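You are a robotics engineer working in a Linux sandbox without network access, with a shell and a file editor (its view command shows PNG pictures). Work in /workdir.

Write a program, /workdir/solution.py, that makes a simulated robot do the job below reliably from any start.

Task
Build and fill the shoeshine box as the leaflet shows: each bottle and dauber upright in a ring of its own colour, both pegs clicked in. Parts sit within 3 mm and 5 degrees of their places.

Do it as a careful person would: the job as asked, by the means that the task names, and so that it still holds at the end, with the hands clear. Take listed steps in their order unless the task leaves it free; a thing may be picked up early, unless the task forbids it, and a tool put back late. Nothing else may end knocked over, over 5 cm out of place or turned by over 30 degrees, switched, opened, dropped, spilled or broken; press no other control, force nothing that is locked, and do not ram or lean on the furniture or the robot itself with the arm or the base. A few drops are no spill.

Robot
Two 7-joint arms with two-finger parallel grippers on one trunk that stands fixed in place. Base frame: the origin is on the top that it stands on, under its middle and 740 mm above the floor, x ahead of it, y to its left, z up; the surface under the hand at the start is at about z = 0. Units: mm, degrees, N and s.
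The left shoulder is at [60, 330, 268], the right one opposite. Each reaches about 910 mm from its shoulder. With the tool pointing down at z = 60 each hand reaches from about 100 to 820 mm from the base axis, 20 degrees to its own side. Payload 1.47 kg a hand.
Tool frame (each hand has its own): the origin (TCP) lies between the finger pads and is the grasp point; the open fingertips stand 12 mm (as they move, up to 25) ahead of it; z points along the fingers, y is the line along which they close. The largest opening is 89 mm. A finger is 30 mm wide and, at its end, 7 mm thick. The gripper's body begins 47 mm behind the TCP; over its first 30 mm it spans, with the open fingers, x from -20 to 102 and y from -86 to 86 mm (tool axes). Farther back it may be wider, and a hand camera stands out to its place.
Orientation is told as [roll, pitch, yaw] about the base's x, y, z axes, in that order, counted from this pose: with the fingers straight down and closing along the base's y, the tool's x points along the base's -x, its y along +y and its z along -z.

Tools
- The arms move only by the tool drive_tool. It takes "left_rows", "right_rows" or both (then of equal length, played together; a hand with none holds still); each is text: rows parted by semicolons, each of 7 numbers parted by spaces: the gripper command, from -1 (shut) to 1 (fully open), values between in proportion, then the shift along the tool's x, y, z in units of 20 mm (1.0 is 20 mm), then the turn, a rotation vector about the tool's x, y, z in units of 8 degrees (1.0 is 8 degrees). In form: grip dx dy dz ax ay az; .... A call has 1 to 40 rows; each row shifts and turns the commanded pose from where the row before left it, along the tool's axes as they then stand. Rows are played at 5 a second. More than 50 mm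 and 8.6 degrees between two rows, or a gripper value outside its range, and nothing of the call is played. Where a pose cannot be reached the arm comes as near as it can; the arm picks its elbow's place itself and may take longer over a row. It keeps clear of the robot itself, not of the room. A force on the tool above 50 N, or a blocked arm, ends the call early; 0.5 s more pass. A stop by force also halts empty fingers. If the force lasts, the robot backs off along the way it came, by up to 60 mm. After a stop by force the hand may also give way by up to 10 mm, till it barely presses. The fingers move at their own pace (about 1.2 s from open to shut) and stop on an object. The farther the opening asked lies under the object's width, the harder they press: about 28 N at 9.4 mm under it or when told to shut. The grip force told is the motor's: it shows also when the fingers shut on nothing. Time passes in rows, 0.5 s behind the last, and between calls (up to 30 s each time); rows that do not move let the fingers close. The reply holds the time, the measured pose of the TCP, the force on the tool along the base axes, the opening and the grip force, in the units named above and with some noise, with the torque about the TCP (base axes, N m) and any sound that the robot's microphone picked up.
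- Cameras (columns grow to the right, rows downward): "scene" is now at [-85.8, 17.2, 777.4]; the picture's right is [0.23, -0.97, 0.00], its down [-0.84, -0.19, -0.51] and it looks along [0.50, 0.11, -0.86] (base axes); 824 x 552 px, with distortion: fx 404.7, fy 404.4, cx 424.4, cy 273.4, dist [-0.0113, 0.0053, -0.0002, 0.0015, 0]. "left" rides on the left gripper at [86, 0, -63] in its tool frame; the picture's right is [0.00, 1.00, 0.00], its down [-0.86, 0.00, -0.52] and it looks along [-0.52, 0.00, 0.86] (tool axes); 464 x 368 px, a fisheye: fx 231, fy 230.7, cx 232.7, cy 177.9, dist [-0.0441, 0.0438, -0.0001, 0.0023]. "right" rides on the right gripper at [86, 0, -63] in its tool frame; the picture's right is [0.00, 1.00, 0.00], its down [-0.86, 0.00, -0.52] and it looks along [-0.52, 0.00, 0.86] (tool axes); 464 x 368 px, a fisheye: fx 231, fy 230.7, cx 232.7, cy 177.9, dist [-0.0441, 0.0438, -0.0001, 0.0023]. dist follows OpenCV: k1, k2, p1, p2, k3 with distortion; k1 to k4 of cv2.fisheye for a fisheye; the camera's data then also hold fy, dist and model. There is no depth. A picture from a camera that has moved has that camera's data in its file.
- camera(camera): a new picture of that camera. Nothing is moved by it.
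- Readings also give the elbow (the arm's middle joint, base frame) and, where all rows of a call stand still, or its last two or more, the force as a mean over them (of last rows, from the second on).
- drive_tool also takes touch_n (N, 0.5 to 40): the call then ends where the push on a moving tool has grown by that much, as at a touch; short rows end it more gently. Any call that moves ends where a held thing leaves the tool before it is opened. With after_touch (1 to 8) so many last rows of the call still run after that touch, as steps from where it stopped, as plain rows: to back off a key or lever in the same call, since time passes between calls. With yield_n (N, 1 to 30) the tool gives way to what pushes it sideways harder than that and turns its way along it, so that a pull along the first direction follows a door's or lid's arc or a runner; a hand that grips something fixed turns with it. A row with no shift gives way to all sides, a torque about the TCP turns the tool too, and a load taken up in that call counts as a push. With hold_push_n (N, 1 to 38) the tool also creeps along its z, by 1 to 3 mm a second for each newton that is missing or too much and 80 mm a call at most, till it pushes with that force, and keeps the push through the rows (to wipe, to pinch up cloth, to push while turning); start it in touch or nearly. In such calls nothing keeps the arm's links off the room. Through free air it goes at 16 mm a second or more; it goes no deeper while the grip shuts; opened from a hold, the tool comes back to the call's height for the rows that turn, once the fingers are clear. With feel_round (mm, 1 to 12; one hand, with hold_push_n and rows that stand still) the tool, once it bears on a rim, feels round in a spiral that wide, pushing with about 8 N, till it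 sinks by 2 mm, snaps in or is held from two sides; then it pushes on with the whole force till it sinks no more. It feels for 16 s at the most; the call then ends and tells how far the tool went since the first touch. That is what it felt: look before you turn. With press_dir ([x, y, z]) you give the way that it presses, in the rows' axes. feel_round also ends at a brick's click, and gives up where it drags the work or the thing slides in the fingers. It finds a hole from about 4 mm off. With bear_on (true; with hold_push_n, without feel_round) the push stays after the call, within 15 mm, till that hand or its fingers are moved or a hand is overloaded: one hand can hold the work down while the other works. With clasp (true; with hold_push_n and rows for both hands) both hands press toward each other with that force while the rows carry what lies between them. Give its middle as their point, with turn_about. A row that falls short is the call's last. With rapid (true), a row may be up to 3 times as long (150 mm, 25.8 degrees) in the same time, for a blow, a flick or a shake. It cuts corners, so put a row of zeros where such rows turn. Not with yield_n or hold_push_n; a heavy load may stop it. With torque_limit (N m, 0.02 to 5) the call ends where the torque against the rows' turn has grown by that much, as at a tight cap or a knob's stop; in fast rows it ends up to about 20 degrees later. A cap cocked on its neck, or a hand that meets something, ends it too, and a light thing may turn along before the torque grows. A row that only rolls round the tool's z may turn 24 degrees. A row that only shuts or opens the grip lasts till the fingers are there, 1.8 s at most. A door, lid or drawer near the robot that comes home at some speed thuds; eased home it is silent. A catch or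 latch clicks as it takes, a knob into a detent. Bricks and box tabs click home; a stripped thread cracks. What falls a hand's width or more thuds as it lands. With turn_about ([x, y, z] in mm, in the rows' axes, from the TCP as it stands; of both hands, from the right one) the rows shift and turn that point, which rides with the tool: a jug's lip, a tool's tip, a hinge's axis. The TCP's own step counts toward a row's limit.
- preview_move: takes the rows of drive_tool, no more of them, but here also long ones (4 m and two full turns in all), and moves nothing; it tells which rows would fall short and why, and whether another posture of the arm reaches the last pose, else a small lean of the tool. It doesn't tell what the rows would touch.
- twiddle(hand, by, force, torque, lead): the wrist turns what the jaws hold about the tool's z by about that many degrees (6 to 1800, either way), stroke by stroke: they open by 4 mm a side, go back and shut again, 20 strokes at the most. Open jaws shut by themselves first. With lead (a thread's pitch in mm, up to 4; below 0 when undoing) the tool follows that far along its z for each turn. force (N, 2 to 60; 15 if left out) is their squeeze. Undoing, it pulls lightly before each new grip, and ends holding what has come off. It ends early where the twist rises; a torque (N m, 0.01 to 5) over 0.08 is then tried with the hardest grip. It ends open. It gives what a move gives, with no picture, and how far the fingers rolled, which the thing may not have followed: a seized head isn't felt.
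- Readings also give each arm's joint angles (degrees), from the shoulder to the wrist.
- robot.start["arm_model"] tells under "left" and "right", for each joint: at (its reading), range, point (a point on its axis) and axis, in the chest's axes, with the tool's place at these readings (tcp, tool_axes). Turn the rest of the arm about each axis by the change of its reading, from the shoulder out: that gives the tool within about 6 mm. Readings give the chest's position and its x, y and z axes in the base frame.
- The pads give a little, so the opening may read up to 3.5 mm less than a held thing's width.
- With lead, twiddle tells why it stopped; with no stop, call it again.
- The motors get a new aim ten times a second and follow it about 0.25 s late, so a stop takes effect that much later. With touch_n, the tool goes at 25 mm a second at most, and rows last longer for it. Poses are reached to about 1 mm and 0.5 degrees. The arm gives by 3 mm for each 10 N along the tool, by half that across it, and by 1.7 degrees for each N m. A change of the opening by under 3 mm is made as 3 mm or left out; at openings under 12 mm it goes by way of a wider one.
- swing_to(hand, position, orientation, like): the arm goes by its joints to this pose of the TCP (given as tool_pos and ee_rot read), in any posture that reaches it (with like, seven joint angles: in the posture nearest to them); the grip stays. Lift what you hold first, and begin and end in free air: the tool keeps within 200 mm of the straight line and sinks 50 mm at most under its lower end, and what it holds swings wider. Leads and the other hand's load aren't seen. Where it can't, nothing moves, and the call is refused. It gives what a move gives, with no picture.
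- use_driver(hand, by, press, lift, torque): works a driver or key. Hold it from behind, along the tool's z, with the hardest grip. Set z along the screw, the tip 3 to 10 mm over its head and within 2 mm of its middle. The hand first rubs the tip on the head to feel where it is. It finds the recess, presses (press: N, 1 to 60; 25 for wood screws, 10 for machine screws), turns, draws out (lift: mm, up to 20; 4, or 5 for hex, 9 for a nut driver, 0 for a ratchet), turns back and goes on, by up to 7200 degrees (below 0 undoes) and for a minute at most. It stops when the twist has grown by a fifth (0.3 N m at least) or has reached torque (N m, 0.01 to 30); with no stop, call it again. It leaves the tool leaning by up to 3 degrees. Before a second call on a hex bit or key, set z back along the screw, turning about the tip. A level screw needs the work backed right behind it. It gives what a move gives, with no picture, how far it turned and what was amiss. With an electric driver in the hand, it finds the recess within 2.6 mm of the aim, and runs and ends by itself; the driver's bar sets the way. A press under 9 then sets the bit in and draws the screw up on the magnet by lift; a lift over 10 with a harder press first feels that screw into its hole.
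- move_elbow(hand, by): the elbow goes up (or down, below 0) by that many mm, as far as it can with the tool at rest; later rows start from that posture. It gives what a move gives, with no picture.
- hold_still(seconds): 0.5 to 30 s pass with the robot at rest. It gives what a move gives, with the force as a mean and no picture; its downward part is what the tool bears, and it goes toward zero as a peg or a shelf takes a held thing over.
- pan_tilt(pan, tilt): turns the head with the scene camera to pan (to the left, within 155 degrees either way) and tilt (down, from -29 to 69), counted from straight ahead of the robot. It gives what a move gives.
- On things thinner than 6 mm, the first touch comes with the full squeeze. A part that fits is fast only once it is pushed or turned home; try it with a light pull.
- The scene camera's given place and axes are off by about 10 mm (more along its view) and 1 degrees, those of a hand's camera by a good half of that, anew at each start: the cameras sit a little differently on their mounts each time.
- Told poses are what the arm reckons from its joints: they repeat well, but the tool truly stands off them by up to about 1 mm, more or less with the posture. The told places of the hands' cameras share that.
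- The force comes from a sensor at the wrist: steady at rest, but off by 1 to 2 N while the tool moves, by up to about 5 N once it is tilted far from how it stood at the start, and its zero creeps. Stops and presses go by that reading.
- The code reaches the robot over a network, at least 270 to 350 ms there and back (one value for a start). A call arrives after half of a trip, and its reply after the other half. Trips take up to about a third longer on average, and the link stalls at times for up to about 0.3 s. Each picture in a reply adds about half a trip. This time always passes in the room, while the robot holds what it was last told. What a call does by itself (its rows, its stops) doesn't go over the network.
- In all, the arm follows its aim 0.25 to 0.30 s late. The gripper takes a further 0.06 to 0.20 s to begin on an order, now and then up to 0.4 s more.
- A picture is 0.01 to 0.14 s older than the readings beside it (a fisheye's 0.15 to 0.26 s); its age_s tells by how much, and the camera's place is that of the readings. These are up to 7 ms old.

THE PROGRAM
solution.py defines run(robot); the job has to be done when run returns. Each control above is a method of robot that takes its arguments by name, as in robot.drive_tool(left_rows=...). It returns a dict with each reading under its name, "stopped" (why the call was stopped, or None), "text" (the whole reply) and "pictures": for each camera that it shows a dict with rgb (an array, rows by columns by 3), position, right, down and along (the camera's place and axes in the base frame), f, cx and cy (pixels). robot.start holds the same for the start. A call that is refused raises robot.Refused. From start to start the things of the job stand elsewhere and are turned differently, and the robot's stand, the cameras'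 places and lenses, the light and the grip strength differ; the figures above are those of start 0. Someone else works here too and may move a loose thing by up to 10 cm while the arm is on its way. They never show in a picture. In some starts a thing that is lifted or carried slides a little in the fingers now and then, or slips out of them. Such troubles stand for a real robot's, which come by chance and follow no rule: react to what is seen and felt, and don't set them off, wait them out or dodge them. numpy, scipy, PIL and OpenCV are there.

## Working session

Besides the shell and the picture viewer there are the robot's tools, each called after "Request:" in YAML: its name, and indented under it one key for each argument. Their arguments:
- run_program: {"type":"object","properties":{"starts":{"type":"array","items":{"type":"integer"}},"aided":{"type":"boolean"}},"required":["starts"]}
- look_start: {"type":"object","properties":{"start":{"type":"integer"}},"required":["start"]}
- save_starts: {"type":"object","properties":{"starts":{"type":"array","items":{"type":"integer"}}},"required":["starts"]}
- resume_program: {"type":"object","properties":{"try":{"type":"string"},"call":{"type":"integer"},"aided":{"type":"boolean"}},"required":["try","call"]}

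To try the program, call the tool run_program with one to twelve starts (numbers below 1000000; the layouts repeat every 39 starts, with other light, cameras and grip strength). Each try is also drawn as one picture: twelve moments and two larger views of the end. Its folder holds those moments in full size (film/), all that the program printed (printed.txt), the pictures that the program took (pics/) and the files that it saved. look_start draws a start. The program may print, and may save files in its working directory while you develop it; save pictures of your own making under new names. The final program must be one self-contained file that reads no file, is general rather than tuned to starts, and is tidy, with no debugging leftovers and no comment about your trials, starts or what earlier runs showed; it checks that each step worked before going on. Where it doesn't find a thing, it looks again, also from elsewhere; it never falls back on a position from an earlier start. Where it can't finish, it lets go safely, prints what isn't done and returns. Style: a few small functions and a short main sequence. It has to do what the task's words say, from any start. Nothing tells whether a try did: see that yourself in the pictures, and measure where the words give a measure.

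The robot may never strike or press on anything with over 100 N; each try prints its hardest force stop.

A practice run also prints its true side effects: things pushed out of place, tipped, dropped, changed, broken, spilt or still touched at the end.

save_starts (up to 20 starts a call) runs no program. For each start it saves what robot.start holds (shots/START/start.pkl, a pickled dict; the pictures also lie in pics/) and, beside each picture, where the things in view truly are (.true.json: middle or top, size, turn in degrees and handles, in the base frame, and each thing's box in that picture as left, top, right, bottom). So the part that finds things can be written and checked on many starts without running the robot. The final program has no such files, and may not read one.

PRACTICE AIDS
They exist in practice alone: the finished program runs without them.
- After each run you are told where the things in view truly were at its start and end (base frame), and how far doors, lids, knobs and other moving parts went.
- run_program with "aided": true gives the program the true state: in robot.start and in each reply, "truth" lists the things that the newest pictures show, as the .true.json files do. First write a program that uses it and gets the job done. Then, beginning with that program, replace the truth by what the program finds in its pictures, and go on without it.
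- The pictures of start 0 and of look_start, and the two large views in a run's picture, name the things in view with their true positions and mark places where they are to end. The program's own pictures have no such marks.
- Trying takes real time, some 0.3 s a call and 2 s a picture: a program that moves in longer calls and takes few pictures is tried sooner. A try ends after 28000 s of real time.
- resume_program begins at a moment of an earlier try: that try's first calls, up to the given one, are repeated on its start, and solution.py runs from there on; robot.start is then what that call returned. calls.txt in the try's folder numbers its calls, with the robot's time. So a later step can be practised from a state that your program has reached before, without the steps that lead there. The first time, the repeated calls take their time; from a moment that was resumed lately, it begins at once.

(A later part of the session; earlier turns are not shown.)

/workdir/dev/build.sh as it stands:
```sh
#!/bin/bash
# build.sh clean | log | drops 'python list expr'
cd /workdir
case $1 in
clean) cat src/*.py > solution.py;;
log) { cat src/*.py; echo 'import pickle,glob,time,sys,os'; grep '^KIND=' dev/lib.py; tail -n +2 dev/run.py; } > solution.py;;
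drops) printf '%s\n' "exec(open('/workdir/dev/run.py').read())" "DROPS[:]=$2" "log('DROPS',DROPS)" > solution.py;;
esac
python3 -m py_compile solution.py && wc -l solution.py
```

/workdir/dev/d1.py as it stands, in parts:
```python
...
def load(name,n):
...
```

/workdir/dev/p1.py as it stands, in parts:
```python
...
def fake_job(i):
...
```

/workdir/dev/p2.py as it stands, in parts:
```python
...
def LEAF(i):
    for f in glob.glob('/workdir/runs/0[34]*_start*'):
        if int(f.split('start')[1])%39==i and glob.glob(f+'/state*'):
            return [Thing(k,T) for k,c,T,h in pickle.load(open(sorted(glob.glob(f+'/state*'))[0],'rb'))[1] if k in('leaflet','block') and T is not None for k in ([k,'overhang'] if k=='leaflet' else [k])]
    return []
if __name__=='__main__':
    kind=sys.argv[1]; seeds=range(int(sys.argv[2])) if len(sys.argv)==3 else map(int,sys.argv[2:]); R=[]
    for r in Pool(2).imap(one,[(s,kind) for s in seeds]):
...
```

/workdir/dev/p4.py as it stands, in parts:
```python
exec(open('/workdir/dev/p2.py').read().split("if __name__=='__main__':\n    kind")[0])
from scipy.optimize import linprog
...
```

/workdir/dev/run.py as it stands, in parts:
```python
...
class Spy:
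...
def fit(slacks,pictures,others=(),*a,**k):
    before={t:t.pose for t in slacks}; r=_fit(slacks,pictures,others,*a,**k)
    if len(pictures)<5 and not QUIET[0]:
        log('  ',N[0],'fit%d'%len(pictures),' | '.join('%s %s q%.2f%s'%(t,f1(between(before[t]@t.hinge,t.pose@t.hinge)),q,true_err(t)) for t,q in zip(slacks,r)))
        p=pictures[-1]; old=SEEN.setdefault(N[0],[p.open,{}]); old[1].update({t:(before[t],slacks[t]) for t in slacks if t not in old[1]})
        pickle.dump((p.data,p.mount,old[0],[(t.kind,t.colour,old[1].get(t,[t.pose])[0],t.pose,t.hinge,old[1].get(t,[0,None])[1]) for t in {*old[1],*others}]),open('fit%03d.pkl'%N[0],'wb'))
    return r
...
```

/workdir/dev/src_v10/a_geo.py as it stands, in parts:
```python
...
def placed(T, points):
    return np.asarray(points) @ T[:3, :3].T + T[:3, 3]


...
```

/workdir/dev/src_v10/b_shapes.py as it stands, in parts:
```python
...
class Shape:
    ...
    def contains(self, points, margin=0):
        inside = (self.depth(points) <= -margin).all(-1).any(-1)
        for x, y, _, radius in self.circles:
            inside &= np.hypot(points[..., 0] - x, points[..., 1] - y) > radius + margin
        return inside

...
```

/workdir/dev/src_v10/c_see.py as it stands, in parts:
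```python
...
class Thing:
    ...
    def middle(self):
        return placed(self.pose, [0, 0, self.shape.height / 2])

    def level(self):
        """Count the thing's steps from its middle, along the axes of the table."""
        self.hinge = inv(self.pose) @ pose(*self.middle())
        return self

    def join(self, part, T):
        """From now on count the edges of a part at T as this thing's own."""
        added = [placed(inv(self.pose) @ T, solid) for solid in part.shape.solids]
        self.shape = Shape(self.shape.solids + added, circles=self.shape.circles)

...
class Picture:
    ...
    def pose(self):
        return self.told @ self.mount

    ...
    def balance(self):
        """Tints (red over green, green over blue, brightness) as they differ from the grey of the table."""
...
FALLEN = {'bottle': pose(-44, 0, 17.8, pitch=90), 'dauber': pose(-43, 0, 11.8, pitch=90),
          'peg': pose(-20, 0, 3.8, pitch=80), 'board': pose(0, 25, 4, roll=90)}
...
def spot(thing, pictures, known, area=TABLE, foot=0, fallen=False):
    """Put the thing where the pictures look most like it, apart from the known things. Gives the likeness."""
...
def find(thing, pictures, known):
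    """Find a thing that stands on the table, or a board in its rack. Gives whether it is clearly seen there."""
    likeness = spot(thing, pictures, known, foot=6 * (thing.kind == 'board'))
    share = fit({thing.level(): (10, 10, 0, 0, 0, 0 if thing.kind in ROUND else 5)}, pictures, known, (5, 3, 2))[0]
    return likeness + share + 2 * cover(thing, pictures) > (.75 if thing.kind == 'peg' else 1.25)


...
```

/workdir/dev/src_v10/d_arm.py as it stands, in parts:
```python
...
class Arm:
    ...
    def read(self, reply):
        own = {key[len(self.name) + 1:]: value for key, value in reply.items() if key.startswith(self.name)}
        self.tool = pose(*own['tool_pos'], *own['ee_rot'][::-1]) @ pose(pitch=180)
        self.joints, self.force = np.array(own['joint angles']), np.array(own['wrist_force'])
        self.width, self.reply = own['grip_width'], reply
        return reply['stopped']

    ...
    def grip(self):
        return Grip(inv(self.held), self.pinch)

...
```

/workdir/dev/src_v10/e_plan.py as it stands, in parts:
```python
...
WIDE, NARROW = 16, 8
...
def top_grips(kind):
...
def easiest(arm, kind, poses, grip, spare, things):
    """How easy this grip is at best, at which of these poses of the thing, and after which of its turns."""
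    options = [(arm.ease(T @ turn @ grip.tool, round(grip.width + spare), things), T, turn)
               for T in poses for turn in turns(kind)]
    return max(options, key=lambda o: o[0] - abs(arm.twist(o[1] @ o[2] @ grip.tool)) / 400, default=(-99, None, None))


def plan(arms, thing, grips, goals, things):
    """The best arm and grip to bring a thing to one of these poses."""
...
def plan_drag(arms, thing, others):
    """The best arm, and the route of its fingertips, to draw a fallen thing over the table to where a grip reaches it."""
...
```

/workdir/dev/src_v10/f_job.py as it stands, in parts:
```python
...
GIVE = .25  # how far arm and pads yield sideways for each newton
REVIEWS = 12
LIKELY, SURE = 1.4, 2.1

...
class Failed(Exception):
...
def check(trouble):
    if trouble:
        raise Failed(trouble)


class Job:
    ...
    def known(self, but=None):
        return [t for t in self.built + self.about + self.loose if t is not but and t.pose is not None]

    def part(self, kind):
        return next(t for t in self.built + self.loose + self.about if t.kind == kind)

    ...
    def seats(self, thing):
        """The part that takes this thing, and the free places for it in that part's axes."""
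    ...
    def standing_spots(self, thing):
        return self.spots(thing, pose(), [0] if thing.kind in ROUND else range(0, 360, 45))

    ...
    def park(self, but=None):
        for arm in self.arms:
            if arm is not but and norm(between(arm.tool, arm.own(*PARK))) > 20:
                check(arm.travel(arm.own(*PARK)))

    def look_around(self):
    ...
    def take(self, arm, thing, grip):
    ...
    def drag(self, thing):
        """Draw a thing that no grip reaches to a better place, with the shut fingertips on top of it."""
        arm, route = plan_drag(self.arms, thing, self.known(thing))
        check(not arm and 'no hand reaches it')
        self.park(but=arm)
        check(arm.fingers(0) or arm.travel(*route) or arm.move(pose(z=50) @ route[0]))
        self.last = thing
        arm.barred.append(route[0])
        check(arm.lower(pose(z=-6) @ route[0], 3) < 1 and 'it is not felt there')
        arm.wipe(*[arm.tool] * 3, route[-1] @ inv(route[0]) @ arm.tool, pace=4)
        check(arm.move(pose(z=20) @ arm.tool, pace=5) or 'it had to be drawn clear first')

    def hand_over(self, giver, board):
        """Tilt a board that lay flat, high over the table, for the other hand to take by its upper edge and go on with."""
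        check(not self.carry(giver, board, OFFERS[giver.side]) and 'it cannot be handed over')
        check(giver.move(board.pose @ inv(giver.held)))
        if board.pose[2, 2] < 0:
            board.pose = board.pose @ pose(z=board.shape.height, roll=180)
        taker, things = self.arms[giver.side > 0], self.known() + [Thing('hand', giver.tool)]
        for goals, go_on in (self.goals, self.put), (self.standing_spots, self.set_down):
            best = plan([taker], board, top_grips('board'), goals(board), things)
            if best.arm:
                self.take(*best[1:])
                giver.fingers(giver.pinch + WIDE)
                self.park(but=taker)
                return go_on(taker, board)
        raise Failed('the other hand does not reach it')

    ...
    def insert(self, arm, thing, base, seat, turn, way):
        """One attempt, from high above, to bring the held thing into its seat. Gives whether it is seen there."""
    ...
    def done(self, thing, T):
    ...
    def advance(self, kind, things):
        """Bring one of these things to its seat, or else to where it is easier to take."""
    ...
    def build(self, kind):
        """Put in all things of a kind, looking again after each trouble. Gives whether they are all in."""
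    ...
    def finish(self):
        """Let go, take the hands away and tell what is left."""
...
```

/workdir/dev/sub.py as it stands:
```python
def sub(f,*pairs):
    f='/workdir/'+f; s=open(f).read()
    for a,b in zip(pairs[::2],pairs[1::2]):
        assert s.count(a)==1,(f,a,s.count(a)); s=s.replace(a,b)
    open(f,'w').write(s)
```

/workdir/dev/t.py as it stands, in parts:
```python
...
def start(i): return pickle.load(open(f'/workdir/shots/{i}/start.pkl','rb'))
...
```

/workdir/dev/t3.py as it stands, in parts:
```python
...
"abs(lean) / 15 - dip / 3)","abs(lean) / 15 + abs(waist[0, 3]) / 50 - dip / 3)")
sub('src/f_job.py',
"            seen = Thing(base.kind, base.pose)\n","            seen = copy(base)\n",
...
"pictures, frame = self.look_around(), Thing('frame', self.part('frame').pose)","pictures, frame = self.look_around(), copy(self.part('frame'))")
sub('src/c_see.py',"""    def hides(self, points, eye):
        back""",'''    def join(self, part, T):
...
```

```bash
cd /workdir && python3 - <<'E'
import sys; sys.path.insert(0,'dev')
from sub import sub
sub('src/f_job.py', """        arm, route = plan_drag(self.arms, thing, self.known(thing))
        check(not arm and 'no hand reaches it')
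""", """        arm, route = plan_drag(self.arms, thing, self.known(thing))
        if not arm:
            return self.make_room(thing)
""")
sub('src/f_job.py', """    def hand_over(self, giver, board):""", '''    def make_room(self, thing):
        """Set a loose neighbour of a thing that no hand reaches on a free place, the nearest one first."""
        near = [t for t in self.known(thing) if t in self.loose and thing.gap(t) < NEIGHBOURLY]
        for other in sorted(near, key=thing.gap):
            best = plan(self.arms, other, top_grips(other.kind), self.standing_spots(other), self.known())
            if best.arm:
                self.park(but=best.arm)
                self.take(*best[1:])
                return self.set_down(best.arm, other)
        raise Failed('no hand reaches it')

    def hand_over(self, giver, board):''')
sub('src/f_job.py', "REVIEWS = 12\n", "NEIGHBOURLY = 70  # within this gap a thing may be in the hand's way\nREVIEWS = 12\n")
sub('src/c_see.py', """    def level(self):""", """    def gap(self, other):
        return distance.cdist(*[placed(t.pose, t.shape.lines[:, :3]) for t in (self, other)]).min()

    def level(self):""")
E
cat > dev/p5.py <<'E'
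exec(open('/workdir/dev/p2.py').read().split("if __name__=='__main__':\n    kind")[0])
def rig(job):
    def set_down(arm,thing):
        for spots in job.standing_spots,job.lying_spots:
            e,G,turn=easiest(arm,thing.kind,spots(thing),arm.grip(),NARROW,job.known(thing))
            if e>0: break
        check(e<=0 and 'no room'); job.s+=' SET-%s(%s e%.0f lean%.0f)->%s'%(thing.kind,arm.name[0],job.e,np.degrees(np.arcsin(-job.T[2,0])),G[:2,3].round()); thing.pose=G@turn
    def drag(thing):
        arm,route=plan_drag(job.arms,thing,job.known(thing))
        if not arm: job.s+=' ROOM'; return job.make_room(thing)
        thing.pose=route[-1]@inv(route[0])@thing.pose; arm.barred.append(route[0]); job.s+=' DRAG'
    job.set_down,job.drag=set_down,drag
def solve(job,kind):
    rig(job)
    for k in range(8):
        todo=[t for t in job.loose if t.kind==kind]
        if not todo: return 'ok'
        try: job.advance(kind,todo)
        except Failed as e: return 'FAIL'
    return 'LOOP'
def staged(i,kind,keep):
    job=fake_job(i); job.about+=LEAF(i); order=('board','plate','bottle','dauber','bar','peg')
    for k in order[:order.index(kind)]:
        for t in [t for t in job.loose if t.kind==k]:
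            base,s=job.seats(t); job.done(t,base.pose@s[0])
    todo=[t for t in job.loose if t.kind==kind]; t=keep(todo)
    for o in todo:
        if o is not t and kind=='bottle': base,s=job.seats(o); job.done(o,base.pose@s[0])
    return job,t
def scene365(yaw):
    t0=time.time(); job,t=staged(365%39,'bottle',lambda T:min(T,key=lambda t:norm(t.pose[:2,3]-[132,38])))
    t.pose=pose(92,189,yaw=yaw)@FALLEN['bottle']
    d=min([o for o in job.loose if o.kind=='dauber'],key=t.gap); d.pose=pose(106,218)
    return yaw,solve(job,'bottle'),job.s,'%.0fs'%(time.time()-t0)
def beside(seed):
    rng=np.random.default_rng(seed); t0=time.time(); kind='bottle'
    job,t=staged(seed%39,kind,lambda T:T[rng.integers(len(T))]); D=[o for o in job.loose if o.kind=='dauber']
    while 1:
        d=D[rng.integers(len(D))]; T=pose(*d.pose[:2,3],yaw=rng.uniform(0,360))@pose(rng.uniform(-15,25),rng.choice([-31,31]))@FALLEN[kind]
        pts=placed(T,t.shape.lines[:,:3])
        if distance.cdist(pts[:,:2],[[60,330],[60,-330],[0,0]]).min()>63 and not any(o.shape.contains(placed(inv(o.pose),pts*[1,1,0]+[0,0,z])).any() for o in job.known(t) for z in (1,10)): break
    t.pose=T; m=t.middle()[:2].round()
    return seed,m,solve(job,kind),job.s,'%.0fs'%(time.time()-t0)
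if __name__=='__main__':
    with Pool(2) as P:
        for r in P.imap(scene365,[175,185]): print(*r,flush=True)
        for r in P.imap_unordered(beside,range(int(sys.argv[1]))): print(*r,flush=True)
E
OMP_NUM_THREADS=1 OPENBLAS_NUM_THREADS=1 timeout 170 python3 dev/p5.py 39 2>&1 | cut -c1-230
```

```text
175 ok  ROOM SET-dauber(l e11 lean15)->[440. 120.] SET-bottle(l e8 lean29)->[440. 240.] 7s
185 ok  ROOM SET-dauber(l e11 lean15)->[440. 120.] SET-bottle(l e10 lean29)->[440. 240.] 6s
0 [351. 250.] ok  DRAG botL:12,9/l43 5s
2 [444. 194.] ok  botL:11,5/l-60 0s
3 [473. -46.] ok  botL:12,7/l45 0s
1 [252. 289.] ok  ROOM SET-dauber(l e12 lean-0)->[290.  90.] botL:1,10/l-57 6s
5 [133.  88.] ok  botR:4,12/l-57 0s
6 [187. 380.] ok  ROOM SET-dauber(l e12 lean-15)->[350.  30.] SET-bottle(l e10 lean26)->[440. 120.] 8s
4 [296. 267.] ok  ROOM SET-dauber(l e12 lean-0)->[470. -90.] SET-bottle(l e10 lean0)->[170. 134.] botL:10,11/l45 13s
7 [ 73. -81.] ok  DRAG SET-bottle(r e7 lean29)->[320. 240.] 6s
9 [259. 259.] ok  botL:12,11/l-60 0s
10 [235. 274.] ok  botL:12,7/l-43 0s
11 [ 73. 459.] ok  botL:12,9/l43 0s
8 [334. 126.] ok  DRAG SET-bottle(l e10 lean26)->[410. 180.] 8s
13 [356. 415.] ok  botL:12,9/l43 0s
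12 [238. 226.] ok  ROOM SET-dauber(l e12 lean-0)->[200. -90.] SET-bottle(l e10 lean29)->[290. 240.] 8s
14 [140. 507.] ok  ROOM SET-dauber(l e12 lean-15)->[440. 120.] SET-bottle(l e12 lean29)->[440. 240.] 7s
15 [ 137. -237.] ok  ROOM SET-dauber(r e12 lean-15)->[260.  30.] SET-bottle(r e6 lean26)->[470.  60.] 7s
17 [174.  82.] ok  DRAG botL:12,7/l-60 6s
16 [495. -13.] ok  DRAG SET-bottle(l e12 lean0)->[380. -44.] botL:12,12/l-60 10s
19 [200. -58.] ok  botR:7,12/l43 0s
20 [246.   8.] ok  SET-bottle(r e0 lean38)->[411.  -1.] botR:10,7/l43 6s
18 [279. 440.] ok  DRAG SET-bottle(l e12 lean0)->[470.  46.] botL:12,9/l43 10s
21 [242. 170.] ok  DRAG SET-bottle(l e12 lean30)->[410.  60.] 7s
22 [ 73. 197.] ok  ROOM SET-dauber(l e12 lean30)->[170.   0.] SET-bottle(l e12 lean29)->[440. -14.] botL:12,9/l43 9s
23 [286. 380.] ok  DRAG SET-bottle(l e12 lean-29)->[410.  76.] botL:12,6/l-60 10s
24 [226. 403.] ok  ROOM SET-dauber(l e12 lean-15)->[170. -90.] SET-bottle(l e11 lean29)->[470. 210.] 7s
25 [360. 317.] ok  DRAG botL:9,7/l43 4s
27 [241. 329.] ok  botL:11,6/l-57 0s
26 [461. 228.] ok  DRAG botL:12,9/l43 6s
28 [151. 242.] ok  ROOM SET-dauber(l e10 lean15)->[410. 120.] SET-bottle(l e9 lean26)->[440. 240.] 6s
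30 [511. -77.] ok  ROOM SET-dauber(l e12 lean-0)->[230.  30.] botR:6,9/l43 7s
29 [409. 170.] ok  DRAG SET-bottle(l e6 lean-0)->[440. -44.] botL:12,9/l45 11s
32 [292.  37.] ok  botR:0,9/l43 0s
31 [202. 347.] ok  SET-bottle(l e1 lean38)->[470. 284.] botL:12,12/l45 6s
33 [ 93. 251.] FAIL  ROOM SET-dauber(l e12 lean30)->[470. 210.] ROOM 9s
35 [336. 582.] ok  botL:12,9/l45 0s
34 [183. 156.] ok  DRAG SET-bottle(l e10 lean29)->[470. 180.] 10s
36 [ 50. 145.] ok  DRAG SET-bottle(l e12 lean29)->[470. 150.] 6s
38 [321. 349.] ok  botL:12,8/l43 0s
37 [257. 387.] ok  SET-bottle(l e0 lean38)->[470. 196.] botL:12,9/l45 5s
```

```bash
cd /workdir && python3 - <<'E'
import glob,json
d='/workdir/runs/051_start365'
fs=sorted(glob.glob(d+'/pics/*.json'),key=lambda f:int(f.split('/')[-1].split('_')[0]))
fs=[f for f in fs if int(f.split('/')[-1].split('_')[0])>0]
L=[l.split() for l in open(d+'/calls.txt')]; L=[l for l in L if l and l[0].isdigit()]
cams=[i for i,l in enumerate(L) if l[3]=='camera']
starts=[c for f,c in zip(fs,cams) if abs(json.load(open(f))['position'][0]-381)<4 and json.load(open(f))['position'][1]>590]
print([(L[c][0],L[c][1]) for c in starts])
c=starts[2]; print(' | '.join(' '.join([l[0],l[1],l[3]]) for l in L[c-14:c+1]))
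E
cat > solution.py <<'E'
exec(open('/workdir/dev/run.py').read())
def run(robot):
    spy=Spy(robot); spy.start=dict(robot.start); 
    if 'arm_model' not in spy.start: spy.start['arm_model']=pickle.load(open('/workdir/shots/%d/start.pkl'%(365%39),'rb'))['arm_model']
    job=Job(spy); JOB[0]=job
    pictures=job.look_around()
    frame,plate,rest,bar=[job.part(k) for k in('frame','plate','rest','bar')]
    frame.pose,rest.pose,bar.pose=pose(291,113,0,-88),pose(469,-175,0,-17),pose(319,-196,0,-91)
    for arm in job.arms:
        own=[p for p in pictures if p.mount is arm.mount]
        fit(dict.fromkeys([frame,rest,bar],(1,1,0,0,0,.5)),own,(),(14,6,4,3,2),(5,5,6,1,1,1))
        for p in own: p.frame(89).balance()
    leaflet=job.part('leaflet'); spot(leaflet,pictures,job.known(),(400,900,-800,800)); fit({leaflet:(10,10,10,2,2,5)},pictures,job.known(),(14,6,3))
    job.about+=[Thing('overhang',leaflet.pose),Thing('rack',pose(190,-190,6,90)),Thing('rack',pose(240,-190,6,90))]
    press,job.press=job.press,lambda *a:None
    for t in [t for t in job.loose if t.kind=='board']+[plate]+[t for t in job.loose if t.kind=='bottle' and t.colour!='brown']:
        base,s=job.seats(t); job.done(t,base.pose@s[0])
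    job.press=press
    for t in [job.part('block')]+[t for t in job.loose if t.kind in('dauber','peg')]:
        if not find(t,pictures,job.known(t)): t.pose=None
    print(job.build('bottle')); job.finish()
E
python3 -m py_compile solution.py
```

```text
[('11', '18.7'), ('155', '319.0'), ('250', '518.8'), ('378', '815.6'), ('445', '969.0'), ('512', '1120.7'), ('579', '1273.8'), ('646', '1425.8'), ('713', '1579.8'), ('780', '1729.7'), ('847', '1878.3'), ('914', '2032.2'), ('981', '2178.8')]
236 496.8 drive_tool | 237 498.4 drive_tool | 238 498.8 camera | 239 501.5 drive_tool | 240 503.2 drive_tool | 241 505.1 drive_tool | 242 506.4 drive_tool | 243 508.1 drive_tool | 244 511.4 swing_to | 245 512.7 swing_to | 246 513.1 preview_move | 247 514.4 drive_tool | 248 516.1 swing_to | 249 518.4 drive_tool | 250 518.8 camera
```

Request:
resume_program:
  try: "051_start365"
  call: 375
  aided: true

```text
start 365: the program ran to its end; ended at 1138 s after 161 calls; force stops 0; side effects: none; picture: runs/052_start365/film.png
truly, at the start (base frame, mm): shoeshine frame middle [290.0, 115.0, 75.0], turned -88.0 degrees; side board middle [190.0, -190.0, 31.0], turned -90.0 degrees; side board middle [240.0, -190.0, 31.0], turned -90.0 degrees; cream bottle middle [251.0, 432.0, 44.0], turned -79.0 degrees; cream dauber middle [106.0, 215.0, 43.0], turned -128.0 degrees; cream bottle middle [132.0, 38.0, 44.0], turned -121.0 degrees; cream dauber middle [253.0, 532.0, 43.0], turned 64.0 degrees; cream bottle middle [19.0, 555.0, 44.0], turned 5.0 degrees; cream dauber middle [201.0, 517.0, 43.0], turned -77.0 degrees; cream bottle middle [425.0, 34.0, 44.0], turned 172.0 degrees; cream dauber middle [124.0, 477.0, 43.0], turned 150.0 degrees; hole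 plate middle [390.0, 436.0, 16.0], turned -94.0 degrees; top bar middle [319.0, -196.0, 19.0], turned -91.0 degrees; footrest middle [469.0, -175.0, 14.0], turned -17.0 degrees; lock peg middle [269.0, -170.0, 21.0], turned -79.0 degrees; lock peg middle [417.0, -444.0, 21.0], turned -73.0 degrees
truly, at the end (base frame, mm): shoeshine frame middle [291.0, 113.0, 75.0], turned -88.0 degrees; side board middle [223.0, 111.0, 38.0], turned 92.0 degrees; side board middle [359.0, 116.0, 38.0], turned -88.0 degrees; cream bottle middle [315.0, 201.0, 57.0], turned 150.0 degrees; cream dauber middle [441.0, 120.0, 43.0], turned -84.0 degrees; cream bottle middle [317.0, 142.0, 57.0], turned 102.0 degrees; cream dauber middle [253.0, 532.0, 43.0], turned 64.0 degrees; cream bottle middle [319.0, 85.0, 57.0], turned -143.0 degrees; cream dauber middle [201.0, 517.0, 43.0], turned -77.0 degrees; cream bottle middle [320.0, 26.0, 57.0], turned -52.0 degrees; cream dauber middle [124.0, 477.0, 43.0], turned 150.0 degrees; hole plate middle [291.0, 113.0, 54.0], turned -89.0 degrees; top bar middle [319.0, -196.0, 19.0], turned -91.0 degrees; footrest middle [469.0, -175.0, 14.0], turned -17.0 degrees; lock peg middle [269.0, -170.0, 21.0], turned -79.0 degrees; lock peg middle [417.0, -444.0, 21.0], turned -73.0 degrees
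True
not done: rest, bar, black dauber, brown dauber, red dauber, blue dauber, peg, peg
```

```bash
cd /workdir && dev/build.sh clean && cp solution.py dev/solution_053.py && cp -r src dev/src_v11 && diff dev/solution_051.py solution.py; awk 'length>130' solution.py | wc -l; grep -c "open(\|pickle\|truth" solution.py
```

```text
1296 solution.py
228a229,231
>     def gap(self, other):
>         return distance.cdist(*[placed(t.pose, t.shape.lines[:, :3]) for t in (self, other)]).min()
> 
841a845
> NEIGHBOURLY = 70  # within this gap a thing may be in the hand's way
1084c1088,1089
<         check(not arm and 'no hand reaches it')
---
>         if not arm:
>             return self.make_room(thing)
1091a1097,1107
> 
>     def make_room(self, thing):
>         """Set a loose neighbour of a thing that no hand reaches on a free place, the nearest one first."""
>         near = [t for t in self.known(thing) if t in self.loose and thing.gap(t) < NEIGHBOURLY]
>         for other in sorted(near, key=thing.gap):
>             best = plan(self.arms, other, top_grips(other.kind), self.standing_spots(other), self.known())
>             if best.arm:
>                 self.park(but=best.arm)
>                 self.take(*best[1:])
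>                 return self.set_down(best.arm, other)
>         raise Failed('no hand reaches it')
0
0
```

Request:
run_program:
  starts: [371,372,373,374,375,376,377,378,379,380]
  aided: false

```text
start 371: the program ran to its end; ended at 797 s after 425 calls; force stops 0; side effects: none; picture: runs/053_start371/film.png
truly, at the start (base frame, mm): shoeshine frame middle [396.0, -194.0, 75.0], turned 180.0 degrees; side board middle [240.0, -440.0, 31.0], turned -90.0 degrees; side board middle [290.0, -440.0, 31.0], turned -90.0 degrees; cream bottle middle [382.0, 366.0, 44.0], turned -26.0 degrees; cream dauber middle [191.0, -115.0, 43.0], turned 43.0 degrees; cream bottle middle [245.0, 78.0, 44.0], turned -126.0 degrees; cream dauber middle [228.0, -20.0, 43.0], turned 103.0 degrees; cream bottle middle [361.0, 226.0, 44.0], turned -44.0 degrees; cream dauber middle [90.0, 138.0, 43.0], turned 78.0 degrees; cream bottle middle [118.0, -74.0, 44.0], turned 48.0 degrees; cream dauber middle [257.0, -67.0, 43.0], turned -7.0 degrees; hole plate middle [453.0, 47.0, 16.0], turned -77.0 degrees; top bar middle [347.0, -487.0, 19.0], turned -91.0 degrees; footrest middle [454.0, -400.0, 14.0], turned -90.0 degrees; lock peg middle [452.0, -652.0, 21.0], turned 140.0 degrees; lock peg middle [526.0, -320.0, 21.0], turned -37.0 degrees
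truly, at the end (base frame, mm): shoeshine frame middle [395.0, -191.0, 75.0], turned 180.0 degrees; side board middle [396.0, -123.0, 38.0], turned 0.0 degrees; side board middle [395.0, -259.0, 38.0], turned 0.0 degrees; cream bottle middle [308.0, -165.0, 57.0], turned -27.0 degrees; cream bottle middle [366.0, -164.0, 57.0], turned -126.0 degrees; cream dauber middle [366.0, -227.0, 56.0], turned 118.0 degrees; cream bottle middle [424.0, -166.0, 57.0], turned -164.0 degrees; cream dauber middle [424.0, -226.0, 56.0], turned 2.0 degrees; cream bottle middle [483.0, -164.0, 57.0], turned 138.0 degrees; cream dauber middle [481.0, -226.0, 56.0], turned -83.0 degrees; hole plate middle [395.0, -191.0, 54.0], turned 0.0 degrees; top bar middle [396.0, -191.0, 146.0], turned -1.0 degrees; footrest middle [396.0, -192.0, 164.0], turned 0.0 degrees; lock peg middle [261.0, -190.0, 143.0], turned -142.0 degrees; lock peg middle [529.0, -192.0, 143.0], turned -66.0 degrees
the box is built and filled

start 372: the program ran to its end; ended at 905 s after 462 calls; force stops 0; side effects: none; picture: runs/053_start372/film.png
truly, at the start (base frame, mm): shoeshine frame middle [263.0, -34.0, 75.0], turned -79.0 degrees; side board middle [190.0, -340.0, 31.0], turned -90.0 degrees; side board middle [240.0, -340.0, 31.0], turned -90.0 degrees; cream bottle middle [181.0, 195.0, 44.0], turned 177.0 degrees; cream dauber middle [185.0, 251.0, 43.0], turned 117.0 degrees; cream bottle middle [288.0, 214.0, 44.0], turned -24.0 degrees; cream dauber middle [118.0, 225.0, 43.0], turned 143.0 degrees; cream bottle middle [211.0, 484.0, 44.0], turned 159.0 degrees; cream dauber middle [107.0, -147.0, 43.0], turned 39.0 degrees; cream bottle middle [89.0, 39.0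, 44.0], turned -111.0 degrees; cream dauber middle [271.0, 154.0, 43.0], turned 25.0 degrees; hole plate middle [463.0, 333.0, 16.0], turned -96.0 degrees; top bar middle [316.0, -394.0, 19.0], turned -83.0 degrees; footrest middle [431.0, -279.0, 14.0], turned -93.0 degrees; lock peg middle [525.0, -387.0, 21.0], turned 110.0 degrees; lock peg middle [612.0, -321.0, 21.0], turned -162.0 degrees
truly, at the end (base frame, mm): shoeshine frame middle [264.0, -34.0, 75.0], turned -78.0 degrees; side board middle [330.0, -20.0, 38.0], turned -78.0 degrees; side board middle [197.0, -47.0, 38.0], turned -78.0 degrees; cream bottle middle [273.0, 57.0, 57.0], turned 113.0 degrees; cream dauber middle [211.0, 45.0, 56.0], turned 83.0 degrees; cream bottle middle [284.0, -1.0, 57.0], turned -88.0 degrees; cream dauber middle [223.0, -12.0, 56.0], turned 35.0 degrees; cream bottle middle [295.0, -58.0, 57.0], turned 50.0 degrees; cream dauber middle [234.0, -71.0, 56.0], turned -9.0 degrees; cream bottle middle [307.0, -114.0, 57.0], turned -39.0 degrees; cream dauber middle [246.0, -127.0, 56.0], turned 7.0 degrees; hole plate middle [263.0, -34.0, 54.0], turned -78.0 degrees; top bar middle [263.0, -34.0, 146.0], turned 102.0 degrees; footrest middle [262.0, -34.0, 164.0], turned -78.0 degrees; lock peg middle [237.0, 98.0, 143.0], turned 176.0 degrees; lock peg middle [290.0, -165.0, 143.0], turned -122.0 degrees
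the box is built and filled

start 373: the program ran to its end; ended at 1054 s after 537 calls; force stops 0; side effects: none; picture: runs/053_start373/film.png
truly, at the start (base frame, mm): shoeshine frame middle [385.0, -215.0, 75.0], turned -46.0 degrees; side board middle [240.0, -540.0, 31.0], turned -90.0 degrees; side board middle [290.0, -540.0, 31.0], turned -90.0 degrees; cream bottle middle [297.0, 45.0, 44.0], turned -14.0 degrees; cream dauber middle [367.0, 145.0, 43.0], turned -47.0 degrees; cream bottle middle [114.0, -12.0, 44.0], turned 47.0 degrees; cream dauber middle [47.0, 218.0, 43.0], turned 29.0 degrees; cream bottle middle [105.0, 147.0, 44.0], turned -130.0 degrees; cream dauber middle [180.0, -118.0, 43.0], turned 178.0 degrees; cream bottle middle [171.0, 90.0, 44.0], turned 119.0 degrees; cream dauber middle [103.0, -182.0, 43.0], turned 59.0 degrees; hole plate middle [519.0, 126.0, 16.0], turned -89.0 degrees; top bar middle [594.0, -692.0, 19.0], turned -123.0 degrees; footrest middle [431.0, -499.0, 14.0], turned 89.0 degrees; lock peg middle [321.0, -509.0, 21.0], turned -136.0 degrees; lock peg middle [364.0, -684.0, 21.0], turned 168.0 degrees
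truly, at the end (base frame, mm): shoeshine frame middle [386.0, -215.0, 75.0], turned -46.0 degrees; side board middle [337.0, -261.0, 38.0], turned -46.0 degrees; side board middle [436.0, -168.0, 38.0], turned -46.0 degrees; cream bottle middle [346.0, -135.0, 57.0], turned -15.0 degrees; cream dauber middle [300.0, -177.0, 56.0], turned -79.0 degrees; cream bottle middle [387.0, -177.0, 57.0], turned 31.0 degrees; cream dauber middle [342.0, -220.0, 56.0], turned -168.0 degrees; cream bottle middle [427.0, -218.0, 57.0], turned 19.0 degrees; cream dauber middle [381.0, -262.0, 56.0], turned 177.0 degrees; cream bottle middle [467.0, -260.0, 57.0], turned 147.0 degrees; cream dauber middle [423.0, -303.0, 56.0], turned 103.0 degrees; hole plate middle [387.0, -216.0, 54.0], turned -46.0 degrees; top bar middle [387.0, -215.0, 146.0], turned -46.0 degrees; footrest middle [386.0, -216.0, 164.0], turned -46.0 degrees; lock peg middle [479.0, -312.0, 143.0], turned -104.0 degrees; lock peg middle [294.0, -118.0, 143.0], turned -103.0 degrees
plate: stopped in row 6 (right hand): the held thing left the tool; the commanded pose is now the measured one
the box is built and filled

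start 374: the program ran to its end; ended at 1366 s after 674 calls; force stops 0; side effects: none; picture: runs/053_start374/film.png
truly, at the start (base frame, mm): shoeshine frame middle [218.0, 64.0, 75.0], turned -79.0 degrees; side board middle [240.0, -240.0, 31.0], turned -90.0 degrees; side board middle [290.0, -240.0, 31.0], turned -90.0 degrees; cream bottle middle [401.0, 188.0, 44.0], turned 92.0 degrees; cream dauber middle [322.0, 378.0, 43.0], turned -147.0 degrees; cream bottle middle [234.0, 494.0, 44.0], turned -53.0 degrees; cream dauber middle [84.0, 473.0, 43.0], turned -155.0 degrees; cream bottle middle [66.0, 214.0, 44.0], turned -114.0 degrees; cream dauber middle [202.0, 257.0, 43.0], turned -93.0 degrees; cream bottle middle [383.0, 19.0, 44.0], turned 36.0 degrees; cream dauber middle [324.0, 482.0, 43.0], turned -66.0 degrees; hole plate middle [441.0, 396.0, 16.0], turned -84.0 degrees; top bar middle [366.0, -212.0, 19.0], turned -91.0 degrees; footrest middle [592.0, -194.0, 14.0], turned -18.0 degrees; lock peg middle [411.0, -460.0, 21.0], turned 132.0 degrees; lock peg middle [622.0, -343.0, 21.0], turned -123.0 degrees
truly, at the end (base frame, mm): shoeshine frame middle [215.0, 61.0, 75.0], turned -77.0 degrees; side board middle [281.0, 76.0, 38.0], turned -77.0 degrees; side board middle [149.0, 47.0, 38.0], turned -77.0 degrees; cream bottle middle [221.0, 152.0, 57.0], turned 42.0 degrees; cream dauber middle [161.0, 140.0, 56.0], turned 125.0 degrees; cream bottle middle [234.0, 96.0, 57.0], turned 169.0 degrees; cream dauber middle [173.0, 83.0, 56.0], turned -85.0 degrees; cream bottle middle [247.0, 38.0, 57.0], turned 4.0 degrees; cream dauber middle [185.0, 27.0, 56.0], turned 40.0 degrees; cream bottle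 middle [260.0, -18.0, 57.0], turned 94.0 degrees; cream dauber middle [200.0, -30.0, 56.0], turned 172.0 degrees; hole plate middle [214.0, 62.0, 54.0], turned -77.0 degrees; top bar middle [214.0, 61.0, 146.0], turned -77.0 degrees; footrest middle [213.0, 60.0, 164.0], turned -78.0 degrees; lock peg middle [244.0, -69.0, 143.0], turned -155.0 degrees; lock peg middle [186.0, 192.0, 143.0], turned -82.0 degrees
board: stopped in row 5 (right hand): the held thing left the tool; the commanded pose is now the measured one
bar: the fingers missed it
peg: out of reach
the box is built and filled

start 375: the program ran to its end; ended at 770 s after 415 calls; force stops 0; side effects: none; picture: runs/053_start375/film.png
truly, at the start (base frame, mm): shoeshine frame middle [340.0, -32.0, 75.0], turned -89.0 degrees; side board middle [240.0, -340.0, 31.0], turned -90.0 degrees; side board middle [290.0, -340.0, 31.0], turned -90.0 degrees; cream bottle middle [207.0, 473.0, 44.0], turned -38.0 degrees; cream dauber middle [296.0, 344.0, 43.0], turned 166.0 degrees; cream bottle middle [500.0, 35.0, 44.0], turned 164.0 degrees; cream dauber middle [215.0, 373.0, 43.0], turned -62.0 degrees; cream bottle middle [526.0, 112.0, 44.0], turned 72.0 degrees; cream dauber middle [229.0, 183.0, 43.0], turned 35.0 degrees; cream bottle middle [147.0, -23.0, 44.0], turned -20.0 degrees; cream dauber middle [154.0, 164.0, 43.0], turned -92.0 degrees; hole plate middle [426.0, 282.0, 16.0], turned -87.0 degrees; top bar middle [534.0, -564.0, 19.0], turned -11.0 degrees; footrest middle [451.0, -312.0, 14.0], turned 91.0 degrees; lock peg middle [356.0, -257.0, 21.0], turned -41.0 degrees; lock peg middle [533.0, -302.0, 21.0], turned 130.0 degrees
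truly, at the end (base frame, mm): shoeshine frame middle [341.0, -32.0, 75.0], turned -89.0 degrees; side board middle [409.0, -31.0, 38.0], turned -89.0 degrees; side board middle [273.0, -33.0, 38.0], turned 91.0 degrees; cream bottle middle [367.0, 56.0, 57.0], turned -171.0 degrees; cream dauber middle [304.0, 55.0, 56.0], turned 77.0 degrees; cream bottle middle [367.0, -2.0, 57.0], turned -166.0 degrees; cream dauber middle [304.0, -2.0, 56.0], turned 44.0 degrees; cream bottle middle [368.0, -61.0, 57.0], turned 42.0 degrees; cream dauber middle [306.0, -61.0, 56.0], turned 66.0 degrees; cream bottle middle [368.0, -117.0, 57.0], turned 131.0 degrees; cream dauber middle [306.0, -119.0, 56.0], turned -31.0 degrees; hole plate middle [340.0, -31.0, 54.0], turned -89.0 degrees; top bar middle [340.0, -32.0, 146.0], turned 91.0 degrees; footrest middle [340.0, -32.0, 164.0], turned -89.0 degrees; lock peg middle [343.0, -166.0, 143.0], turned -26.0 degrees; lock peg middle [339.0, 102.0, 143.0], turned -139.0 degrees
the box is built and filled

start 376: the program ran to its end; ended at 836 s after 438 calls; force stops 0; side effects: none; picture: runs/053_start376/film.png
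truly, at the start (base frame, mm): shoeshine frame middle [256.0, -139.0, 75.0], turned 178.0 degrees; side board middle [240.0, -440.0, 31.0], turned -90.0 degrees; side board middle [290.0, -440.0, 31.0], turned -90.0 degrees; cream bottle middle [142.0, 53.0, 44.0], turned -170.0 degrees; cream dauber middle [367.0, 286.0, 43.0], turned -39.0 degrees; cream bottle middle [209.0, -12.0, 44.0], turned 83.0 degrees; cream dauber middle [293.0, 335.0, 43.0], turned -162.0 degrees; cream bottle middle [252.0, 273.0, 44.0], turned -171.0 degrees; cream dauber middle [209.0, 85.0, 43.0], turned 135.0 degrees; cream bottle middle [165.0, 215.0, 44.0], turned -3.0 degrees; cream dauber middle [271.0, 210.0, 43.0], turned -149.0 degrees; hole plate middle [416.0, 102.0, 16.0], turned 96.0 degrees; top bar middle [423.0, -642.0, 19.0], turned 164.0 degrees; footrest middle [527.0, -450.0, 14.0], turned 173.0 degrees; lock peg middle [553.0, -330.0, 21.0], turned 137.0 degrees; lock peg middle [503.0, -267.0, 21.0], turned -161.0 degrees
truly, at the end (base frame, mm): shoeshine frame middle [258.0, -139.0, 75.0], turned 178.0 degrees; side board middle [260.0, -71.0, 38.0], turned -2.0 degrees; side board middle [256.0, -206.0, 38.0], turned -2.0 degrees; cream bottle middle [345.0, -168.0, 57.0], turned 81.0 degrees; cream dauber middle [348.0, -106.0, 56.0], turned 152.0 degrees; cream bottle middle [287.0, -166.0, 57.0], turned 50.0 degrees; cream dauber middle [289.0, -105.0, 56.0], turned -89.0 degrees; cream bottle middle [228.0, -164.0, 57.0], turned -111.0 degrees; cream dauber middle [230.0, -102.0, 56.0], turned 133.0 degrees; cream bottle middle [171.0, -163.0, 57.0], turned 57.0 degrees; cream dauber middle [173.0, -100.0, 56.0], turned -106.0 degrees; hole plate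 middle [259.0, -138.0, 54.0], turned 178.0 degrees; top bar middle [258.0, -139.0, 146.0], turned 178.0 degrees; footrest middle [257.0, -138.0, 164.0], turned 178.0 degrees; lock peg middle [392.0, -143.0, 143.0], turned 164.0 degrees; lock peg middle [124.0, -134.0, 143.0], turned -89.0 degrees
dauber: out of reach
the box is built and filled

start 377: the program ran to its end; ended at 867 s after 436 calls; force stops 0; side effects: none; picture: runs/053_start377/film.png
truly, at the start (base frame, mm): shoeshine frame middle [368.0, 56.0, 75.0], turned -28.0 degrees; side board middle [240.0, -290.0, 31.0], turned -90.0 degrees; side board middle [290.0, -290.0, 31.0], turned -90.0 degrees; cream bottle middle [233.0, 398.0, 44.0], turned -115.0 degrees; cream dauber middle [315.0, 340.0, 43.0], turned 12.0 degrees; cream bottle middle [108.0, -59.0, 44.0], turned 33.0 degrees; cream dauber middle [431.0, 244.0, 43.0], turned 9.0 degrees; cream bottle middle [305.0, 265.0, 44.0], turned -171.0 degrees; cream dauber middle [198.0, 240.0, 43.0], turned 68.0 degrees; cream bottle middle [247.0, 492.0, 44.0], turned -147.0 degrees; cream dauber middle [368.0, 234.0, 43.0], turned 113.0 degrees; hole plate middle [487.0, 506.0, 16.0], turned 5.0 degrees; top bar middle [363.0, -323.0, 19.0], turned -90.0 degrees; footrest middle [612.0, -345.0, 14.0], turned 70.0 degrees; lock peg middle [453.0, -258.0, 21.0], turned 73.0 degrees; lock peg middle [40.0, -122.0, 21.0], turned -108.0 degrees
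truly, at the end (base frame, mm): shoeshine frame middle [369.0, 57.0, 75.0], turned -28.0 degrees; side board middle [401.0, 117.0, 38.0], turned -28.0 degrees; side board middle [338.0, -3.0, 38.0], turned 152.0 degrees; cream bottle middle [435.0, -8.0, 57.0], turned 37.0 degrees; cream dauber middle [464.0, 47.0, 56.0], turned -60.0 degrees; cream bottle middle [383.0, 19.0, 57.0], turned 77.0 degrees; cream dauber middle [413.0, 74.0, 56.0], turned -109.0 degrees; cream bottle middle [331.0, 46.0, 57.0], turned -168.0 degrees; cream dauber middle [361.0, 101.0, 56.0], turned -140.0 degrees; cream bottle middle [280.0, 73.0, 57.0], turned 140.0 degrees; hole plate middle [370.0, 57.0, 54.0], turned 152.0 degrees; top bar middle [369.0, 57.0, 146.0], turned 152.0 degrees; footrest middle [370.0, 58.0, 164.0], turned 153.0 degrees; lock peg middle [250.0, 119.0, 143.0], turned 120.0 degrees; lock peg middle [488.0, -5.0, 143.0], turned -136.0 degrees
the box is built and filled

start 378: the program ran to its end; ended at 1057 s after 552 calls; force stops 0; side effects: none; picture: runs/053_start378/film.png
truly, at the start (base frame, mm): shoeshine frame middle [163.0, -14.0, 75.0], turned -91.0 degrees; side board middle [240.0, -340.0, 31.0], turned -90.0 degrees; side board middle [290.0, -340.0, 31.0], turned -90.0 degrees; cream bottle middle [386.0, 160.0, 44.0], turned -147.0 degrees; cream dauber middle [158.0, 222.0, 43.0], turned 106.0 degrees; cream bottle middle [474.0, -5.0, 44.0], turned 173.0 degrees; cream dauber middle [213.0, 308.0, 43.0], turned -34.0 degrees; cream bottle middle [353.0, 363.0, 44.0], turned -54.0 degrees; cream dauber middle [292.0, 0.0, 43.0], turned -143.0 degrees; cream bottle middle [392.0, 1.0, 44.0], turned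 -155.0 degrees; cream dauber middle [402.0, 77.0, 43.0], turned -130.0 degrees; hole plate middle [479.0, 377.0, 16.0], turned -86.0 degrees; top bar middle [494.0, -377.0, 19.0], turned 167.0 degrees; footrest middle [442.0, -171.0, 14.0], turned -86.0 degrees; lock peg middle [544.0, -502.0, 21.0], turned -146.0 degrees; lock peg middle [484.0, -525.0, 21.0], turned -64.0 degrees
truly, at the end (base frame, mm): shoeshine frame middle [165.0, -13.0, 75.0], turned -91.0 degrees; side board middle [233.0, -14.0, 38.0], turned -91.0 degrees; side board middle [97.0, -12.0, 38.0], turned 89.0 degrees; cream bottle middle [193.0, 74.0, 57.0], turned 152.0 degrees; cream dauber middle [130.0, 75.0, 56.0], turned 61.0 degrees; cream bottle middle [192.0, 16.0, 57.0], turned 112.0 degrees; cream dauber middle [129.0, 16.0, 56.0], turned -5.0 degrees; cream bottle middle [191.0, -42.0, 57.0], turned -114.0 degrees; cream dauber middle [130.0, -43.0, 56.0], turned -129.0 degrees; cream bottle middle [191.0, -102.0, 57.0], turned -111.0 degrees; cream dauber middle [128.0, -100.0, 56.0], turned -85.0 degrees; hole plate middle [164.0, -14.0, 54.0], turned -91.0 degrees; top bar middle [165.0, -13.0, 146.0], turned -91.0 degrees; footrest middle [164.0, -13.0, 164.0], turned -90.0 degrees; lock peg middle [167.0, 121.0, 143.0], turned 169.0 degrees; lock peg middle [163.0, -147.0, 143.0], turned 25.0 degrees
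bar: the fingers missed it
the box is built and filled

start 379: the program ran to its end; ended at 804 s after 425 calls; force stops 0; side effects: none; picture: runs/053_start379/film.png
truly, at the start (base frame, mm): shoeshine frame middle [340.0, -103.0, 75.0], turned 1.0 degrees; side board middle [240.0, -390.0, 31.0], turned -90.0 degrees; side board middle [290.0, -390.0, 31.0], turned -90.0 degrees; cream bottle middle [128.0, -66.0, 44.0], turned 164.0 degrees; cream dauber middle [578.0, 239.0, 43.0], turned -42.0 degrees; cream bottle middle [345.0, 305.0, 44.0], turned -94.0 degrees; cream dauber middle [258.0, 134.0, 43.0], turned 9.0 degrees; cream bottle middle [174.0, 118.0, 44.0], turned 22.0 degrees; cream dauber middle [272.0, 213.0, 43.0], turned 162.0 degrees; cream bottle middle [297.0, 392.0, 44.0], turned 74.0 degrees; cream dauber middle [119.0, 229.0, 43.0], turned 134.0 degrees; hole plate middle [435.0, 230.0, 16.0], turned -90.0 degrees; top bar middle [336.0, -521.0, 19.0], turned 90.0 degrees; footrest middle [507.0, -416.0, 14.0], turned -167.0 degrees; lock peg middle [401.0, -302.0, 21.0], turned -44.0 degrees; lock peg middle [207.0, -353.0, 21.0], turned -40.0 degrees
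truly, at the end (base frame, mm): shoeshine frame middle [341.0, -101.0, 75.0], turned 1.0 degrees; side board middle [341.0, -169.0, 38.0], turned -179.0 degrees; side board middle [339.0, -33.0, 38.0], turned 1.0 degrees; cream bottle middle [429.0, -127.0, 57.0], turned 105.0 degrees; cream dauber middle [427.0, -64.0, 56.0], turned 154.0 degrees; cream bottle middle [370.0, -127.0, 57.0], turned -138.0 degrees; cream dauber middle [369.0, -66.0, 56.0], turned 129.0 degrees; cream bottle middle [312.0, -129.0, 57.0], turned -7.0 degrees; cream dauber middle [311.0, -66.0, 56.0], turned 118.0 degrees; cream bottle middle [254.0, -129.0, 57.0], turned 61.0 degrees; cream dauber middle [252.0, -66.0, 56.0], turned 180.0 degrees; hole plate middle [340.0, -101.0, 54.0], turned -179.0 degrees; top bar middle [341.0, -101.0, 146.0], turned -179.0 degrees; footrest middle [341.0, -99.0, 164.0], turned -178.0 degrees; lock peg middle [475.0, -99.0, 143.0], turned -13.0 degrees; lock peg middle [207.0, -103.0, 143.0], turned 36.0 degrees
the box is built and filled

start 380: the program ran to its end; ended at 837 s after 432 calls; force stops 1, the hardest at 50 N; side effects: none; picture: runs/053_start380/film.png
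truly, at the start (base frame, mm): shoeshine frame middle [274.0, 43.0, 75.0], turned -84.0 degrees; side board middle [190.0, -290.0, 31.0], turned -90.0 degrees; side board middle [240.0, -290.0, 31.0], turned -90.0 degrees; cream bottle middle [187.0, 354.0, 44.0], turned 54.0 degrees; cream dauber middle [413.0, 201.0, 43.0], turned -71.0 degrees; cream bottle middle [120.0, 69.0, 44.0], turned -22.0 degrees; cream dauber middle [277.0, 394.0, 43.0], turned 28.0 degrees; cream bottle middle [302.0, 568.0, 44.0], turned 96.0 degrees; cream dauber middle [348.0, 415.0, 43.0], turned 114.0 degrees; cream bottle middle [412.0, 130.0, 44.0], turned 72.0 degrees; cream dauber middle [303.0, 338.0, 43.0], turned 4.0 degrees; hole plate middle [499.0, 408.0, 16.0], turned -110.0 degrees; top bar middle [293.0, -332.0, 19.0], turned -92.0 degrees; footrest middle [377.0, -244.0, 14.0], turned -94.0 degrees; lock peg middle [536.0, -277.0, 21.0], turned 29.0 degrees; lock peg middle [472.0, -284.0, 21.0], turned -169.0 degrees
truly, at the end (base frame, mm): shoeshine frame middle [273.0, 43.0, 75.0], turned -84.0 degrees; side board middle [340.0, 50.0, 38.0], turned 96.0 degrees; side board middle [206.0, 36.0, 38.0], turned 96.0 degrees; cream bottle middle [290.0, 132.0, 57.0], turned -29.0 degrees; cream dauber middle [227.0, 126.0, 56.0], turned -140.0 degrees; cream bottle middle [296.0, 74.0, 57.0], turned -46.0 degrees; cream dauber middle [234.0, 68.0, 56.0], turned 4.0 degrees; cream bottle middle [302.0, 16.0, 57.0], turned -2.0 degrees; cream dauber middle [241.0, 9.0, 56.0], turned -60.0 degrees; cream bottle middle [309.0, -41.0, 57.0], turned 108.0 degrees; cream dauber middle [247.0, -48.0, 56.0], turned -34.0 degrees; hole plate middle [272.0, 43.0, 54.0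], turned -84.0 degrees; top bar middle [273.0, 43.0, 146.0], turned -84.0 degrees; footrest middle [271.0, 42.0, 164.0], turned -84.0 degrees; lock peg middle [258.0, 176.0, 143.0], turned -10.0 degrees; lock peg middle [288.0, -90.0, 143.0], turned -118.0 degrees
the box is built and filled
```

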